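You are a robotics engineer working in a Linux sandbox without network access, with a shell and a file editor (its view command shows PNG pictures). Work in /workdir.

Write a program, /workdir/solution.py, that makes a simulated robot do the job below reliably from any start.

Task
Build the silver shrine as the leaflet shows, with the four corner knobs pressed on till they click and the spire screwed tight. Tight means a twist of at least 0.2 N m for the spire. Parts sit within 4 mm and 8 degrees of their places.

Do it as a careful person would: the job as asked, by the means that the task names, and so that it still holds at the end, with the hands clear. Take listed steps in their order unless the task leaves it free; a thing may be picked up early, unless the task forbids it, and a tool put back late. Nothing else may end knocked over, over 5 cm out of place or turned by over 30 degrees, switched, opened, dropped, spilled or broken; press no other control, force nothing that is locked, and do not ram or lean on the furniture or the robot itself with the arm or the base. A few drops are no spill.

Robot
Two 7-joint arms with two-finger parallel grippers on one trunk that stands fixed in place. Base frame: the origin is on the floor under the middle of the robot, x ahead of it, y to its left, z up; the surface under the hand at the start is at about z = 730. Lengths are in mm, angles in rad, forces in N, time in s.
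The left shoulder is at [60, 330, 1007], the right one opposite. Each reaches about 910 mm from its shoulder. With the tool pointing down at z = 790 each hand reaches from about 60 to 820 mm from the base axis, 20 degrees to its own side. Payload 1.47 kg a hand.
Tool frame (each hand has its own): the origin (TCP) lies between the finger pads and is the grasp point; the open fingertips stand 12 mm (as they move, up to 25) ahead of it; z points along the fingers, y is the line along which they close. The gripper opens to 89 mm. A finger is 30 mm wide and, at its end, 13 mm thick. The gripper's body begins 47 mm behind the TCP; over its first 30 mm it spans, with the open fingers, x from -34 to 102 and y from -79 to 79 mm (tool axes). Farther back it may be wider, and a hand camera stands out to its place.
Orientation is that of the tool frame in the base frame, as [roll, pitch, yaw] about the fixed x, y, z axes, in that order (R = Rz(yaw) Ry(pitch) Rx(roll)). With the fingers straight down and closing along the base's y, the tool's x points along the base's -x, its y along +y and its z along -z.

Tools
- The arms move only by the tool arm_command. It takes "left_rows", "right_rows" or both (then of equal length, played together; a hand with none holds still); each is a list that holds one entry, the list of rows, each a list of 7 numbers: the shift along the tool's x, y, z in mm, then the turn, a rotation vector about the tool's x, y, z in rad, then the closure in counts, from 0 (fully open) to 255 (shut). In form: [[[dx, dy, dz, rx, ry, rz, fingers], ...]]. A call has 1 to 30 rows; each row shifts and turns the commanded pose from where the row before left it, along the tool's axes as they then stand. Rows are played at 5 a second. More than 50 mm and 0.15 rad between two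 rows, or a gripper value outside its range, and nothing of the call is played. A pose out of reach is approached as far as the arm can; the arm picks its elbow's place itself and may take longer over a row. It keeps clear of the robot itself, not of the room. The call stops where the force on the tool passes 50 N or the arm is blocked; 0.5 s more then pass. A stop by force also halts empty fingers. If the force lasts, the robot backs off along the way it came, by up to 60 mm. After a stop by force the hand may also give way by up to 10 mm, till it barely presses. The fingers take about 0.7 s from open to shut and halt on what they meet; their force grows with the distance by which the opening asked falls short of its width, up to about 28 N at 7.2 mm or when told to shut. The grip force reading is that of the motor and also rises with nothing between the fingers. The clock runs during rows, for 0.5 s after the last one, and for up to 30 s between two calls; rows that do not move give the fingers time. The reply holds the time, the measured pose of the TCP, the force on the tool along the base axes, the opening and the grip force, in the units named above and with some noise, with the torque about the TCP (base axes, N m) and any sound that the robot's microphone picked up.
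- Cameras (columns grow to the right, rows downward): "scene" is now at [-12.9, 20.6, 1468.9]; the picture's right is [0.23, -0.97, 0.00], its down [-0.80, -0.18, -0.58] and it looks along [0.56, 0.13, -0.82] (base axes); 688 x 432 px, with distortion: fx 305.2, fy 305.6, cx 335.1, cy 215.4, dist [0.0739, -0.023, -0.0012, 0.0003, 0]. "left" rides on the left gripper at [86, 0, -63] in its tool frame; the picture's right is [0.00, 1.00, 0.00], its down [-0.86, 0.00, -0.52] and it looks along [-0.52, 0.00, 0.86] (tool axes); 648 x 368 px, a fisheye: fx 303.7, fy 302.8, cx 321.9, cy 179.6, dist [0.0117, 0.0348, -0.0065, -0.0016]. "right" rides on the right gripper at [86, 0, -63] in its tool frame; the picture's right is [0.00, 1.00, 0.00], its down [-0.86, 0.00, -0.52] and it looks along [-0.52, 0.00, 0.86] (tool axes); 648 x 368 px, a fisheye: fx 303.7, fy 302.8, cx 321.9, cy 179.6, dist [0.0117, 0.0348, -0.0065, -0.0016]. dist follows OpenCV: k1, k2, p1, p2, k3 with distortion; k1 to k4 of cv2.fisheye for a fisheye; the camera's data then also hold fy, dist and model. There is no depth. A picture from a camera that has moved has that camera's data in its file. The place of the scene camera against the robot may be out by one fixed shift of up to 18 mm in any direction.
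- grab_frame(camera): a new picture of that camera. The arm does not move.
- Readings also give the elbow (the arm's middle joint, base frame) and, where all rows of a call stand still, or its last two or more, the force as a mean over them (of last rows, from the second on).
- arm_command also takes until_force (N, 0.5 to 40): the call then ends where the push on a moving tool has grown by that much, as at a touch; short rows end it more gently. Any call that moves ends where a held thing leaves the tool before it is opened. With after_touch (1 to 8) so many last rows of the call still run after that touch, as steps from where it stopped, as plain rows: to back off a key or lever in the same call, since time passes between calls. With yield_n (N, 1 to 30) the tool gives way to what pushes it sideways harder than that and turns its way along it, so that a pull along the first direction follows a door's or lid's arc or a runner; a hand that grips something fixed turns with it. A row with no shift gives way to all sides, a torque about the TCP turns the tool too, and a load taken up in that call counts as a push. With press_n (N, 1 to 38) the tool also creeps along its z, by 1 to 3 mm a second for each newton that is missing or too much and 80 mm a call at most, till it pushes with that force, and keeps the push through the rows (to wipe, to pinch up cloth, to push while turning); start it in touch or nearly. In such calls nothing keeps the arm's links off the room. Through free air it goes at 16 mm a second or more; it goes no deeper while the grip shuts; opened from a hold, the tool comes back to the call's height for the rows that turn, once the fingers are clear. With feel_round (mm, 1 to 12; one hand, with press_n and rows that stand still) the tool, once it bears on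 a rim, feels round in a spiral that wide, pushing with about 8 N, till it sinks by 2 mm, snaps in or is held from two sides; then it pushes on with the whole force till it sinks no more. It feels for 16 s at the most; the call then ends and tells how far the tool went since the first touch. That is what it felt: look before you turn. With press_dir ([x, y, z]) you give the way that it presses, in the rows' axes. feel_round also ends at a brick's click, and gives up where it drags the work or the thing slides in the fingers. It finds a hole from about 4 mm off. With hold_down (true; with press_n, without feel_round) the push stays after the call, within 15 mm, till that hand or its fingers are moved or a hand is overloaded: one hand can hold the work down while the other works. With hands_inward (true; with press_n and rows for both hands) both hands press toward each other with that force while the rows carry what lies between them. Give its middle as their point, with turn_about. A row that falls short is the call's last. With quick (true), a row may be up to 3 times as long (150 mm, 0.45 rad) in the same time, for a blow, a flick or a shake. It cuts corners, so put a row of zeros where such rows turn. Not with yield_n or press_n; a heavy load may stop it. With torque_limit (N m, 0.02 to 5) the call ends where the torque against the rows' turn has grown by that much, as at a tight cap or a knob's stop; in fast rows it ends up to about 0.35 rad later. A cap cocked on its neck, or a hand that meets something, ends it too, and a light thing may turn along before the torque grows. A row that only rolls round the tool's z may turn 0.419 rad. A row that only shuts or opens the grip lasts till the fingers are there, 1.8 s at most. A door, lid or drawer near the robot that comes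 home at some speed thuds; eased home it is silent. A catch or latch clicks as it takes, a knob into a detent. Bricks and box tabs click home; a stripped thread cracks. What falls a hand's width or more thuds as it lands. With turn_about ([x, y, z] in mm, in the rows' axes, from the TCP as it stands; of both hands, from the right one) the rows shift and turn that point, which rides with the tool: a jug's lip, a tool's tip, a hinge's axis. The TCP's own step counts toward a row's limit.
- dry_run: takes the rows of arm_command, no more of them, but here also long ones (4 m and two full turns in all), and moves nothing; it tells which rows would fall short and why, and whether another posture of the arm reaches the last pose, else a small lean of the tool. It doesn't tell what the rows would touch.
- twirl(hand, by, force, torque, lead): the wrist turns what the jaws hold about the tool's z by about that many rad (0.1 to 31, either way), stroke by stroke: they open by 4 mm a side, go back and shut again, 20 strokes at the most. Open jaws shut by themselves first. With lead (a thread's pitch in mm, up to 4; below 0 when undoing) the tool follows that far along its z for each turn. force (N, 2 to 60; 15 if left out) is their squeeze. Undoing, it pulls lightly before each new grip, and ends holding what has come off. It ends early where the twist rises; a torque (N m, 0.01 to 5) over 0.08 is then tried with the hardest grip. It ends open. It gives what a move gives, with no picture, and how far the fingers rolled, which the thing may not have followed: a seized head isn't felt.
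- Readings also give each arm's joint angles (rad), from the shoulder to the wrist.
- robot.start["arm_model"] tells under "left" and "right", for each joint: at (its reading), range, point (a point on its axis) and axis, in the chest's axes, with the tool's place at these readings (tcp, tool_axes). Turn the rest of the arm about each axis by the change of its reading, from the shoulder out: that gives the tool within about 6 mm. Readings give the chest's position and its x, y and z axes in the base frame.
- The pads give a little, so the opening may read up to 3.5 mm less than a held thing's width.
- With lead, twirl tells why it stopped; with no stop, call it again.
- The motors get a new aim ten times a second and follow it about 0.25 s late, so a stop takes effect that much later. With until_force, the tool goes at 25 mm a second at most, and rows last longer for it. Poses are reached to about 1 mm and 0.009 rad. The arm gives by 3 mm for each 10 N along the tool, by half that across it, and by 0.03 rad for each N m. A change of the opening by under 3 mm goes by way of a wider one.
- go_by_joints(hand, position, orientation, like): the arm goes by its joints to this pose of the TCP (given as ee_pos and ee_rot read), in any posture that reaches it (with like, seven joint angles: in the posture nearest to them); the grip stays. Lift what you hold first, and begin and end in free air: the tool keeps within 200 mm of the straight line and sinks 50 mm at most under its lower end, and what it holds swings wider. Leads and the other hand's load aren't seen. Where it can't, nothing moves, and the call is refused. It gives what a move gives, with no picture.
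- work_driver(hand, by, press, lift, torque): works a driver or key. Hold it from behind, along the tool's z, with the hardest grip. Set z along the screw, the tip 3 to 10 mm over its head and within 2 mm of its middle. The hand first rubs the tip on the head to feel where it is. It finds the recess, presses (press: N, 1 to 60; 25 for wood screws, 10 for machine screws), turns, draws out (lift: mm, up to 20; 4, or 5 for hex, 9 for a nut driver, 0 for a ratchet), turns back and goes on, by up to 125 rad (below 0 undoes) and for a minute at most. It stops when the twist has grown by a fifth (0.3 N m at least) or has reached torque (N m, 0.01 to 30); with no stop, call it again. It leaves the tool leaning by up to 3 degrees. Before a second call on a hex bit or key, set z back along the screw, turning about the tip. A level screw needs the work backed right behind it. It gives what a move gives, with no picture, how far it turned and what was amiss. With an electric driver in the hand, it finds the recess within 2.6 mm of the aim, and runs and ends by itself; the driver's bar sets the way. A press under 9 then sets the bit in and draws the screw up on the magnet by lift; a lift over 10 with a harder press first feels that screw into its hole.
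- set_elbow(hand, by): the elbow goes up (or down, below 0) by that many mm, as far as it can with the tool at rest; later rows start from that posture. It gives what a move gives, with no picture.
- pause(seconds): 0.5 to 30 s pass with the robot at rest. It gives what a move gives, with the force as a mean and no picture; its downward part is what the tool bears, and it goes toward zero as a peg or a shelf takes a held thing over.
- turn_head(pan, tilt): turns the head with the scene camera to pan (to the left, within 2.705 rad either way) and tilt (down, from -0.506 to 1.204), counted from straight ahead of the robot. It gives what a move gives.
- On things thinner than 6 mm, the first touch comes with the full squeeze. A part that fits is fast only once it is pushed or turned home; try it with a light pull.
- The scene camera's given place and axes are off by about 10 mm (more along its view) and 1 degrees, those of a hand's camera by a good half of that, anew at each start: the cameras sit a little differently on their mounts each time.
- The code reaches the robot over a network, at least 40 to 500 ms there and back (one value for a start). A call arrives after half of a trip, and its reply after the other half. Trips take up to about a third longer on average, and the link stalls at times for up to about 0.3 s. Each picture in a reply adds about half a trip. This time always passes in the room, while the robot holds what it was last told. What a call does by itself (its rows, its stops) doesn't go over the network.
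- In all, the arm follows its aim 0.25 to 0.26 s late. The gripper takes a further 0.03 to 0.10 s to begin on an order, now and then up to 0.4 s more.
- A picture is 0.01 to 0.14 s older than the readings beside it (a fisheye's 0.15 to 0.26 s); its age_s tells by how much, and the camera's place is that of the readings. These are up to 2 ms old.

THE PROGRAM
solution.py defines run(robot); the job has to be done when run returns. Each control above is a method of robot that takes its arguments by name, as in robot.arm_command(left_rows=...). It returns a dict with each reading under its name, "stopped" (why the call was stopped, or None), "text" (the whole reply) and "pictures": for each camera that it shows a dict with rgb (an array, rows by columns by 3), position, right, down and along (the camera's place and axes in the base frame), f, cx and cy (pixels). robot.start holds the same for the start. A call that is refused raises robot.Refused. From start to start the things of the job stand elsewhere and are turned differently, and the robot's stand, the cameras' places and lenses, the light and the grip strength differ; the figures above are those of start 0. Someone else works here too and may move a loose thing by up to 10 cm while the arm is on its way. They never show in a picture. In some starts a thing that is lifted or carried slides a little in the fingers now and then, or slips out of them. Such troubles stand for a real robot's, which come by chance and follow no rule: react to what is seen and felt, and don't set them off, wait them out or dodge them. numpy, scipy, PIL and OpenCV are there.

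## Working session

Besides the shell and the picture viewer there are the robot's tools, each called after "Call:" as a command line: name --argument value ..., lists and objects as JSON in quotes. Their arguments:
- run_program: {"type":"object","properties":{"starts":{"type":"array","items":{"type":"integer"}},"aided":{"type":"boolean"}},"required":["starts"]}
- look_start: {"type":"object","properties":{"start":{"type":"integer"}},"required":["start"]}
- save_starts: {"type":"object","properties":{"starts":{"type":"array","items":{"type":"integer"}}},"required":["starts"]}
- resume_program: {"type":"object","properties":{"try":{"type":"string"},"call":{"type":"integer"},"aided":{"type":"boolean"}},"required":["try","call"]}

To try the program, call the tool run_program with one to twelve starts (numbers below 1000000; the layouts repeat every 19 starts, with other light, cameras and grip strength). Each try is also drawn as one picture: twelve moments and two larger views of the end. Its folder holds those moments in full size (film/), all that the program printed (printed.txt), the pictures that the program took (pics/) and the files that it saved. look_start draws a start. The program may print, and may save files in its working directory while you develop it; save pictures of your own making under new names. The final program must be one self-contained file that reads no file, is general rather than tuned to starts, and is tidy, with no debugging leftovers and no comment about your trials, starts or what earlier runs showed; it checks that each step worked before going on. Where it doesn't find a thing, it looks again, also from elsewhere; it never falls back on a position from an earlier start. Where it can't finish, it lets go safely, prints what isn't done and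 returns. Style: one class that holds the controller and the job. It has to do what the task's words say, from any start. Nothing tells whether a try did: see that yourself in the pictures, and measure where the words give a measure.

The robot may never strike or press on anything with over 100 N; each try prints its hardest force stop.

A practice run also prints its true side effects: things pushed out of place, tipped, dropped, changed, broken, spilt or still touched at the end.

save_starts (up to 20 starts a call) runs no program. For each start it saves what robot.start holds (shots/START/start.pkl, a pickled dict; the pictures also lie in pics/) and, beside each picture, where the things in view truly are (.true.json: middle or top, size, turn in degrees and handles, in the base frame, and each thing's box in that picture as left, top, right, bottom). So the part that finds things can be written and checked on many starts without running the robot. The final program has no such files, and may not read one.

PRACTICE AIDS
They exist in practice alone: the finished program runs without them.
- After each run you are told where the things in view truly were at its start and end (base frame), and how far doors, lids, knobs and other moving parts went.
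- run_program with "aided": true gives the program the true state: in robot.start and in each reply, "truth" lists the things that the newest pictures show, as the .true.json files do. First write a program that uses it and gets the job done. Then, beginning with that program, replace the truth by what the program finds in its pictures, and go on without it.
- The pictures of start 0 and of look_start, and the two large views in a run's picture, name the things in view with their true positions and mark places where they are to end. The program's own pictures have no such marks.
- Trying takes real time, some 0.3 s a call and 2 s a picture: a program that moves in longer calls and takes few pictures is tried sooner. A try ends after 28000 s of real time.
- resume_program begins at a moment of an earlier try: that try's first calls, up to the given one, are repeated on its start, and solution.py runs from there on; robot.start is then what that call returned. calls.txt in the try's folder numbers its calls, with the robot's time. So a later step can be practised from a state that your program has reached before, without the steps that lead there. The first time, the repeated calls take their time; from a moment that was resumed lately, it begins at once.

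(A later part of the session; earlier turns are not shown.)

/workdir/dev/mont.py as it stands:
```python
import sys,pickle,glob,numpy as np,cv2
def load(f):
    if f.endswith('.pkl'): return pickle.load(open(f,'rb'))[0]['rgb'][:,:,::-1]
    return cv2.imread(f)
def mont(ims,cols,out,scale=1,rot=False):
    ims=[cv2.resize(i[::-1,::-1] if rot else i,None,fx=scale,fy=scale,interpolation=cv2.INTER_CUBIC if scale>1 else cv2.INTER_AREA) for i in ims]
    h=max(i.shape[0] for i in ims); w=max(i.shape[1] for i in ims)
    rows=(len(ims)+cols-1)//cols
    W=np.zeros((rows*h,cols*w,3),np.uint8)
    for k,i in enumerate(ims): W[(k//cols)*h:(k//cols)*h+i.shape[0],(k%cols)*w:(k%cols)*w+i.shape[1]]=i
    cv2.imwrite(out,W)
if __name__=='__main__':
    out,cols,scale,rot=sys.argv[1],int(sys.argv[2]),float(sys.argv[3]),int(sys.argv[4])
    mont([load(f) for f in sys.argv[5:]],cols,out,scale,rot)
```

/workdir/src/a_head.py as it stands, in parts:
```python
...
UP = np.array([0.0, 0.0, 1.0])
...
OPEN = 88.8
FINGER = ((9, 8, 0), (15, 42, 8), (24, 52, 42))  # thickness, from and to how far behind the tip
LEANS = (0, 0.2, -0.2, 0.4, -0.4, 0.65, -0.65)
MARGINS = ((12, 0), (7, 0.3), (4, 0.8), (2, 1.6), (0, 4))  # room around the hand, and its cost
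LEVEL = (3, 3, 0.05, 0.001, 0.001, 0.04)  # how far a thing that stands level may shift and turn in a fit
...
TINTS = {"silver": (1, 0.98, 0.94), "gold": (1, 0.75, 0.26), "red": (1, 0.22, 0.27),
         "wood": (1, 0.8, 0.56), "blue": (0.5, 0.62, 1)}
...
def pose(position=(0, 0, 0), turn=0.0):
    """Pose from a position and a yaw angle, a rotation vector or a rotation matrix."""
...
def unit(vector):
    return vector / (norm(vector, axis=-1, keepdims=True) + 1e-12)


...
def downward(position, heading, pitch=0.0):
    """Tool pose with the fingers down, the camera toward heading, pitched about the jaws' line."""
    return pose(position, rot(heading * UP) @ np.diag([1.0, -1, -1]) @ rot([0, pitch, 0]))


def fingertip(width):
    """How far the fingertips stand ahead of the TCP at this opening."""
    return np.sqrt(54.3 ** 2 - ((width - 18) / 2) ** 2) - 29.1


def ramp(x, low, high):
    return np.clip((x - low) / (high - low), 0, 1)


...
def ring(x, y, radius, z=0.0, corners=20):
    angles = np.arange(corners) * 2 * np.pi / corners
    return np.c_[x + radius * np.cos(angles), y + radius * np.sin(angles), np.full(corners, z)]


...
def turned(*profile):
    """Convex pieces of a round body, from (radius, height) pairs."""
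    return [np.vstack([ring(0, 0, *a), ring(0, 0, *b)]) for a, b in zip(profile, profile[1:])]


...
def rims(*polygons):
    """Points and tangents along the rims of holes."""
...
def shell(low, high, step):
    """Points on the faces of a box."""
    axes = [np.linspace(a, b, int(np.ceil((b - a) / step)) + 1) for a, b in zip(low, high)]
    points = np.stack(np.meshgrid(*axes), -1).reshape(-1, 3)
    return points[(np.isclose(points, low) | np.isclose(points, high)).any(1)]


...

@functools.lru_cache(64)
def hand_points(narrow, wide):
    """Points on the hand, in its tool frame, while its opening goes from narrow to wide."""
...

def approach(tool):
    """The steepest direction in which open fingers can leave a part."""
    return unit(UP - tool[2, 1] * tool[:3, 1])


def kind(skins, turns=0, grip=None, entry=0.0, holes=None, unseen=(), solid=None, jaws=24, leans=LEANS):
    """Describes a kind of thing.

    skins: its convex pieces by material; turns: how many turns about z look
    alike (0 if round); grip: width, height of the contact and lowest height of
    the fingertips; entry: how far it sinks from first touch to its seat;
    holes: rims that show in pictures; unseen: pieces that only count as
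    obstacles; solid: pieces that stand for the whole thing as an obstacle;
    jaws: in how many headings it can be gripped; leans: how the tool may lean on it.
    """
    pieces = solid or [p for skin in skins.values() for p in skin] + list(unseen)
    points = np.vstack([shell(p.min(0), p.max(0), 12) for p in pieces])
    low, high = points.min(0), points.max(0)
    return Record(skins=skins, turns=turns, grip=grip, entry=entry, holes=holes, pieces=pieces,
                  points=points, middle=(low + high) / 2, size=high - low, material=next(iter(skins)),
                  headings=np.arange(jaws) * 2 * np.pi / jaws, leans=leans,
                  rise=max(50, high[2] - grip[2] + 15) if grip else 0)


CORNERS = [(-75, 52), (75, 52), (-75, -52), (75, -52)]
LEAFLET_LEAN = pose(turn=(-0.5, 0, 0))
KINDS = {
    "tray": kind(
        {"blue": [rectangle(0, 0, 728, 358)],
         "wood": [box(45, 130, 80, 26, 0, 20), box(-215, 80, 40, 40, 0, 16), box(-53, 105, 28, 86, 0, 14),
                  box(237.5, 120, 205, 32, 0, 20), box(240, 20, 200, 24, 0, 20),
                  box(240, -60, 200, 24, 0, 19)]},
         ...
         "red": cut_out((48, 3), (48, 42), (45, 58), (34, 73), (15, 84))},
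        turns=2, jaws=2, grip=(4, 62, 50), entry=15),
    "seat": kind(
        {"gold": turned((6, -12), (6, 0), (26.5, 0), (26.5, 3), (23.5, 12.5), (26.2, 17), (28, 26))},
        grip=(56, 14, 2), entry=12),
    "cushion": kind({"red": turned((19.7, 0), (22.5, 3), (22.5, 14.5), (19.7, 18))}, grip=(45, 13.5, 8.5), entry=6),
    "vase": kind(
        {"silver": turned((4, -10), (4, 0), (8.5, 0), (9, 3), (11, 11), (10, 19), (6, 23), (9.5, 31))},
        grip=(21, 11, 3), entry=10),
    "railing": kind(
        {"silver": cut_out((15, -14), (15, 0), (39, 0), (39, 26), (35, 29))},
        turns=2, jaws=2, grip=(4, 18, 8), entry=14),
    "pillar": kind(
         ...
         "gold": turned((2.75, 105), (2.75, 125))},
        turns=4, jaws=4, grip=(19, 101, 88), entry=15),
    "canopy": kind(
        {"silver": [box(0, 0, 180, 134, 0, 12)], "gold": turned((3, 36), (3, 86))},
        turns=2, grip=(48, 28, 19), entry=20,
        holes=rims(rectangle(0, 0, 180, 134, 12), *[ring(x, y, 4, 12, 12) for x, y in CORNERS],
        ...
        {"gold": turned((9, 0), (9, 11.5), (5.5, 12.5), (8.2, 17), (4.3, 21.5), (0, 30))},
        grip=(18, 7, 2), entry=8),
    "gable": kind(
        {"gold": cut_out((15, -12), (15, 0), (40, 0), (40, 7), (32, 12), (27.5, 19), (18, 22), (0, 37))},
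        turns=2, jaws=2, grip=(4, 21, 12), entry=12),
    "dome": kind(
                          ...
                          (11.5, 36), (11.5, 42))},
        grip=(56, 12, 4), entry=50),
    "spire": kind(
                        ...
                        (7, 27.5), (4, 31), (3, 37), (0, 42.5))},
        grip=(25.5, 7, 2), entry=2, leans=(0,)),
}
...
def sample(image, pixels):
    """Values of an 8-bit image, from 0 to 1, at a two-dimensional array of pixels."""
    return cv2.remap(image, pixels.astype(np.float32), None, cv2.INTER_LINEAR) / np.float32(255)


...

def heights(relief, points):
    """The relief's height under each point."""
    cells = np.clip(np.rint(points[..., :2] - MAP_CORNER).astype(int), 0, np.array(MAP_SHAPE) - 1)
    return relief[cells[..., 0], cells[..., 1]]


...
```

Call:
resume_program --try "020_start107" --call 214

```text
start 107: the program ran to its end; ended at 545 s after 151 calls; force stops 0; side effects: sh vase1 is still touched; picture: runs/021_start107/film.png
truly, at the start (base frame, mm): shrine platform middle [448.0, -13.0, 763.0], turned -91.0 degrees; pillar middle [616.0, -171.0, 820.0], turned -91.0 degrees; pillar middle [615.0, -226.0, 820.0], turned -91.0 degrees; pillar middle [615.0, -281.0, 820.0], turned -91.0 degrees; pillar middle [614.0, -336.0, 820.0], turned -91.0 degrees; railing middle [436.0, -198.0, 772.0], turned -91.0 degrees; railing middle [434.0, -308.0, 772.0], turned -91.0 degrees; red arch middle [628.0, -61.0, 802.0], turned -91.0 degrees; lotus seat middle [582.0, 200.0, 768.0], turned -91.0 degrees; velvet cushion middle [586.0, 110.0, 754.0], turned -91.0 degrees; little vase middle [577.0, 37.0, 769.0], turned -91.0 degrees; little vase middle [631.0, 36.0, 769.0], turned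 -91.0 degrees; canopy middle [399.0, 226.0, 788.0], turned -89.0 degrees; shrine dome middle [606.0, 321.0, 766.0], turned -15.0 degrees; gable middle [516.0, -199.0, 778.0], turned -91.0 degrees; gable middle [514.0, -309.0, 778.0], turned -91.0 degrees
truly, at the end (base frame, mm): shrine platform middle [447.0, -13.0, 763.0], turned -91.0 degrees; pillar middle [616.0, -171.0, 820.0], turned -91.0 degrees; pillar middle [616.0, -226.0, 820.0], turned -91.0 degrees; pillar middle [615.0, -281.0, 820.0], turned -91.0 degrees; pillar middle [614.0, -336.0, 820.0], turned -91.0 degrees; railing middle [436.0, -198.0, 772.0], turned -91.0 degrees; railing middle [434.0, -308.0, 772.0], turned -91.0 degrees; red arch middle [510.0, -13.0, 818.0], turned -91.0 degrees; lotus seat middle [466.0, -13.0, 788.0], turned 104.0 degrees; velvet cushion middle [467.0, -13.0, 810.0], turned -122.0 degrees; little vase middle [419.0, 25.0, 827.0], turned -119.0 degrees; canopy middle [399.0, 226.0, 788.0], turned -89.0 degrees; shrine dome middle [606.0, 321.0, 766.0], turned -15.0 degrees; gable middle [516.0, -199.0, 778.0], turned -91.0 degrees; gable middle [514.0, -309.0, 778.0], turned -91.0 degrees; corner knob middle [471.0, -254.0, 760.0], turned -162.0 degrees
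```

```bash
cd /workdir; grep -E " X |base" runs/021_start107/log.txt | sed 's/  */ /g' | cut -d' ' -f3- | cut -c1-200
```

```text
base p41 0.24 [ 0.6 -0.2 -0.1] yaw -0.1
X plain12 off [-0.7 0.7] first [-0.4 0.2 -0.1] F [ 0.2 -1. 1. ] then [-0.4 0.2 -0.1] F [ 0.2 -1. 1. ] tilt 0.5 0.0s None
base p42 0.24 [ 0.3 -0.1 0.1] yaw -0.0
X press off [ 0.1 -1. ] first [ 0.8 -0.3 7.6] F [-0.7 0.8 -0.1] then [ 0.8 -1. -0.2] F [-6. 3.9 10.1] tilt 0.2 2.6s None
base p43 0.24 [-0.2 0. -0. ] yaw -0.0
X yield off [0.6 0.8] first [ 0.6 -0.7 6. ] F [ 0.1 -2.3 -0.9] then [ 0.4 -0.2 -0.2] F [-0.7 -0.5 0.2] tilt 0.4 2.2s stopped in row 8 (left hand): the force on the tool changed 
base p44 0.24 [ 0.1 0.1 -0.1] yaw 0.0
X pressyield off [-1. -0.2] first [-0.4 -0.6 -0.1] F [ 1.5 -0.1 0.5] then [-0.4 -0.6 -0.1] F [ 1.5 -0.1 0.5] tilt 0.1 0.0s None
base p45 0.25 [-0.1 -0.2 -0. ] yaw 0.0
X dither off [ 0.8 -0.5] first [ 0.2 0.3 -0.2] F [-0.1 -0.4 0.1] then [ 0.2 0.3 -0.2] F [-0.1 -0.4 0.1] tilt 0.2 0.0s None
base p46 0.24 [ 0.1 0.2 -0.1] yaw -0.0
X feel2 off [-0.3 1. ] first [-0.3 -0. -0.3] F [ 0.2 -2.5 -0.5] then [-0.3 -0. -0.3] F [ 0.2 -2.5 -0.5] tilt 0.2 0.0s None
base p47 0.25 [-0.1 -0.1 -0. ] yaw -0.2
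X plain12 off [-0.7 -1.4] first [-0.3 -1.7 7.9] F [ 0.3 -0.3 -0.5] then [-0.2 -0.9 0. ] F [0.3 0.7 0.5] tilt 0.5 3.2s stopped in row 10 (left hand): the force on the tool changed
base p48 0.25 [ 0.2 0.1 -0.1] yaw 0.0
X press off [1.5 0.5] first [ 0.3 -0.2 -0.3] F [-1.8 -0.1 0.6] then [ 0.3 -0.2 -0.3] F [-1.8 -0.1 0.6] tilt 0.2 0.0s None
base p49 0.24 [ 0.1 0.3 -0.1] yaw -0.1
X yield off [-1.5 0.6] first [-0.3 -0.3 -0.1] F [0.4 0.3 0. ] then [-0.3 -0.3 -0.1] F [0.4 0.3 0. ] tilt 0.4 0.0s None
base p50 0.24 [-0.3 -0.1 -0.1] yaw 0.0
X pressyield off [ 0.7 -1.4] first [ 0.2 -0.4 6.4] F [ 0.2 0.4 -0.2] then [ 0.5 -0.8 -0.5] F [ 0.4 -1.3 7.1] tilt 0.4 3.0s None
base p51 0.24 [ 0.1 -0. -0.2] yaw -0.0
X dither off [0.5 1.5] first [0.5 1.5 7.4] F [-0.1 -0.1 0.4] then [ 0.3 0.2 -0.1] F [-3.3 0.2 5.8] tilt 0.2 4.2s None
base p52 0.24 [-0.1 0.3 -0.1] yaw -0.1
X feel2 off [-1.4 -0.8] first [-0.6 -0.4 -0.3] F [1.4 0.3 0.5] then [-0.6 -0.4 -0.3] F [1.4 0.3 0.5] tilt 0.0 0.0s None
```

```bash
cd /workdir && cp -r src src_v1 && python3 - <<'E'
p='src/a_head.py'; s=open(p).read()
def sub(a,b,n=1):
    global s
    assert s.count(a)>=1,a
    s=s.replace(a,b) if n==0 else s.replace(a,b,n)
sub('LEANS = (0, 0.2, -0.2, 0.4, -0.4, 0.65, -0.65)\n','QUARTER = np.pi / 2\nLEANS = (0, 0.2, -0.2, 0.4, -0.4, 0.65, -0.65, 0.9, 1.15, 1.38, QUARTER)\n')
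a=s.index('@functools.lru_cache(64)\ndef hand_points'); b=s.index('def approach(tool)')
s=s[:a]+'''def hand_boxes(narrow, wide):
    """Boxes (two corners, a sampling step) that the hand fills while its opening goes from narrow to wide."""
    tip = fingertip(narrow)
    boxes = [((-34, -56, -77), (34, 56, -47), 6), ((-60, -60, -128), (40, 60, -77), 6),
             ((34, -25, -128), (106, 25, -47), 6), ((-55, -55, -260), (55, 55, -128), 12),
             ((-15, -wide / 2 - 34, -47), (15, wide / 2 + 34, min(tip - 52, -30)), 5)]
    for side, (thick, back, front) in itertools.product((-1, 1), FINGER):
        inner, outer = sorted((side * narrow / 2, side * (wide / 2 + thick)))
        boxes.append(((-15, inner, tip - back), (15, outer, tip - front), 3))
    return boxes


@functools.lru_cache(64)
def hand_points(narrow, wide):
    return np.vstack([shell(*b) for b in hand_boxes(narrow, wide)])


def in_hand(points, width, margin):
    """Whether any of these points, in a hand's tool frame, is within a margin of that hand."""
    return any(((points > np.array(low) - margin) & (points < np.array(high) + margin)).all(1).any()
               for low, high, _ in hand_boxes(width, min(width + 10, OPEN)))


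def grip(width, height, lean, depth, headings, aside=0, cost=0.0, use="pass"):
    """A way to grip a part on its axis at a height, the fingertips reaching depth beyond it.

    Its use is to "mount" the part, to "stand" it elsewhere or to "pass" it to the other hand.
    """
    local = downward(height * UP, 0, lean) @ pose((aside, 0, depth - fingertip(width)))
    return Record(width=width, height=height, lean=lean, cost=cost, use=use, headings=headings,
                  tools=np.array([pose(turn=heading) @ local for heading in headings]))


def grips(width, height, lowest, headings, leans=LEANS, cost=0.0, use="mount"):
    """The grips at a height of a part that keep the fingers above its height lowest."""
    room, found = height - lowest, []
    for lean, inset, depth in itertools.product(leans, (15, 10, 6, 3), {room, 10, 7.5, 5, 3}):
        if depth <= max(room, width / 2) and depth * np.cos(lean) + inset * abs(np.sin(lean)) <= room + 1e-6:
            weakness = 1.5 * max(0, 1 - depth / max(room, 7.5 * np.sin(lean))) + (15 - inset) / 12
            for side in (1, -1) if inset < 15 and not lean else (np.sign(lean),):
                found.append(grip(width, height, lean, depth, headings, side * (15 - inset), cost + weakness, use))
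    return found


def around(count, first=0.0):
    return first + np.arange(count) * 2 * np.pi / count


'''+s[b:]
a=s.index('def kind(skins'); b=s.index('CORNERS = ')
s=s[:a]+'''def kind(skins, turns=0, holds=(), entry=0.0, holes=None, unseen=(), solid=None):
    """Describes a kind of thing.

    skins: its convex pieces by material; turns: how many turns about z look
    alike (0 if round); holds: its grips; entry: how far it sinks from first
    touch to its seat; holes: rims that show in pictures; unseen: pieces that
    only count as obstacles; solid: pieces that stand for the whole thing as
    an obstacle.
    """
    pieces = solid or [p for skin in skins.values() for p in skin] + list(unseen)
    corners = np.vstack(pieces)
    low, high = corners.min(0), corners.max(0)
    points = np.vstack([shell(p.min(0), p.max(0), 12) for p in pieces]) if turns else corners[::2]
    return Record(skins=skins, turns=turns, grips=holds, entry=entry, holes=holes, pieces=pieces, points=points,
                  middle=(low + high) / 2, size=high - low, material=next(iter(skins)), stands=low[2] == 0)


def attitudes(shape, symmetric=False):
    """Turns that cover the ways in which a fallen part may lie."""
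    count = int(np.clip(0.4 * shape.size.max(), 16, 48))
    leanings = [(lean, 0) for lean in np.linspace(0, np.pi, 9) if not symmetric or lean < 1.6]
    if shape.turns:
        leanings = leanings[2:7] + [(QUARTER, roll) for roll in (-0.45, 0.45)]
    return [pose(turn=yaw) @ pose(turn=(lean, 0, 0)) @ pose(turn=roll) for lean, roll in leanings
            for yaw in around(max(1, int(count * np.sin(lean))))]


'''+s[b:]
sub('turns=2, jaws=2, grip=(4, 62, 50), entry=15','turns=2, entry=15, holds=grips(4, 62, 50, around(2)) + edge_grips(50, -16.5)')
sub('grip=(56, 14, 2), entry=12)','''entry=12, holes=rims(ring(0, 0, 23.3, 26)),
        holds=grips(56, 14, 2, around(24)) + [grip(53, 1.5, lean, 9, around(24)) for lean in (np.pi, 2.6, -2.6)])''')
sub('''"cushion": kind({"red": turned((19.7, 0), (22.5, 3), (22.5, 14.5), (19.7, 18))}, grip=(45, 13.5, 8.5), entry=6),''','''"cushion": kind(
        {"red": turned((19.7, 0), (22.5, 3), (22.5, 14.5), (19.7, 18))},
        entry=6, holds=grips(45, 13.5, 8.5, around(24)) + grips(45, 11, 1.5, around(24), use="stand")),''')
sub('grip=(21, 11, 3), entry=10','entry=10, holds=grips(21, 11, 3, around(24))')
sub('turns=2, jaws=2, grip=(4, 18, 8), entry=14','turns=2, entry=14, holds=grips(4, 18, 8, around(2)) + edge_grips(78, 8)')
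sub('turns=4, jaws=4, grip=(19, 101, 88), entry=15','''turns=4, entry=15,
        holds=grips(19, 101, 88, around(4)) + [grip(14, z, -QUARTER, 7, around(24)) for z in (52, 68)]''')
sub('turns=2, grip=(48, 28, 19), entry=20','turns=2, entry=20, holds=grips(48, 28, 19, around(24), LEANS[:7])')
sub('grip=(18, 7, 2), entry=8','entry=8, holds=grips(18, 7, 2, around(24)) + grips(16.4, 17, 13, around(24), cost=1, use="stand")')
sub('turns=2, jaws=2, grip=(4, 21, 12), entry=12','turns=2, entry=12, holds=grips(4, 21, 12, around(2)) + edge_grips(80, -1)')
sub('grip=(56, 12, 4), entry=50','''entry=50,
        holds=grips(56, 12, 4, around(24)) + [grip(56, 12, lean, 8, around(24)) for lean in (np.pi, -2.5, -2.0)]''')
sub('grip=(25.5, 7, 2), entry=2, leans=(0,)','''entry=2, holds=[grip(25.5, 7, 0, 5, around(24), use="mount")] + grips(25.5, 7, 2, around(24), use="stand")
        + grips(23, 21, 16, around(24), cost=1, use="stand")''')
sub('''def around(count, first=0.0):''','''def edge_grips(width, height):
    """Grips across the edges of a plate that lies flat."""
    return [grip(width, height, -QUARTER, depth, around(2, QUARTER), cost=cost) for depth, cost in ((6, 0), (1.2, 1))]


def around(count, first=0.0):''')
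sub('''    angles = np.arange(corners) * 2 * np.pi / corners
''','''    angles = around(corners)
''')
# move around() to the geometry part
a=s.index('def around(count'); b=s.index('def approach(tool)'); txt=s[a:b]; s=s[:a]+s[b:]
sub('def ramp(x, low, high):',txt+'def ramp(x, low, high):')
sub('''def heights(relief, points):''','''def edge_maps(view, material):
    """For each of 16 outward directions, how near each pixel is to an edge of the material."""
    colour = cv2.GaussianBlur(view.rgb.astype(np.float32) / 255, (0, 0), 0.9)
    mask = np.maximum(view.masks[material], view.masks["glare"] * (material == "gold"))
    grid = np.stack(np.indices(mask.shape)[::-1], -1)
    tint = unit(np.float32(TINTS[material]))
    slopes = [cv2.Sobel(colour, -1, dx, 1 - dx) / 5 for dx in (1, 0)]
    slopes = [slope - 0.7 * (slope @ tint)[..., None] * tint for slope in slopes]
    maps = []
    for normal in np.float32(ring(0, 0, 1, corners=16)[:, :2]):
        change = norm(slopes[0] * normal[0] + slopes[1] * normal[1], axis=-1)
        inside, outside = sample(mask, grid - 2 * normal), sample(mask, grid + 2 * normal)
        gate = 0.3 * inside + 0.7 * np.maximum(inside - outside, 0)
        strength = gate * change / (change + 0.15 * colour.mean(-1) + 0.016)
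        maps.append(cv2.blur(cv2.dilate(strength, np.ones((3, 3))), (3, 3)))
    return np.array(maps)


def heights(relief, points):''')
open(p,'w').write(s)
E
cd dev; python3 -c "
from off import *
for n,k in KINDS.items():
    if k.grips: print(n,len(k.grips),len(k.points),len(attitudes(k)),k.stands,sorted({(round(g.lean,2)) for g in k.grips if g.use=='mount'}), '%.2f'%min(g.cost for g in k.grips))
"
```

```text
arch 169 670 260 False [-0.65, -0.4, -0.2, 0, 0.2, 0.4, 0.65, 0.9, 1.15, 1.38, 1.57] 0.00
seat 170 120 110 False [-0.65, -0.4, -0.2, 0, 0.2, 0.4, 0.65, 0.9, 1.15, 1.38, 1.57] 0.00
cushion 154 60 88 True [-0.65, -0.4, -0.2, 0, 0.2, 0.4, 0.65, 0.9, 1.15, 1.38, 1.57] 0.00
vase 99 140 80 False [-0.65, -0.4, -0.2, 0, 0.2, 0.4, 0.65, 0.9, 1.15, 1.38, 1.57] 0.00
railing 122 120 191 False [-0.65, -0.4, -0.2, 0, 0.2, 0.4, 0.65, 0.9, 1.15, 1.38, 1.57] 0.00
pillar 179 190 298 False [-0.65, -0.4, -0.2, 0, 0.2, 0.4, 0.65, 0.9, 1.15, 1.38, 1.57] 0.00
canopy 78 578 298 True [-0.65, -0.4, -0.2, 0, 0.2, 0.4, 0.65] 0.00
knob 59 100 80 True [-0.65, -0.4, -0.2, 0, 0.2, 0.4, 0.65, 0.9, 1.15, 1.38, 1.57] 0.00
gable 109 156 198 False [-0.65, -0.4, -0.2, 0, 0.2, 0.4, 0.65, 0.9, 1.15, 1.38, 1.57] 0.00
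dome 102 160 110 True [-0.65, -0.4, -0.2, 0, 0.2, 0.4, 0.65, 0.9, 1.15, 1.38, 1.57] 0.00
spire 71 180 85 True [0] 0.00
```

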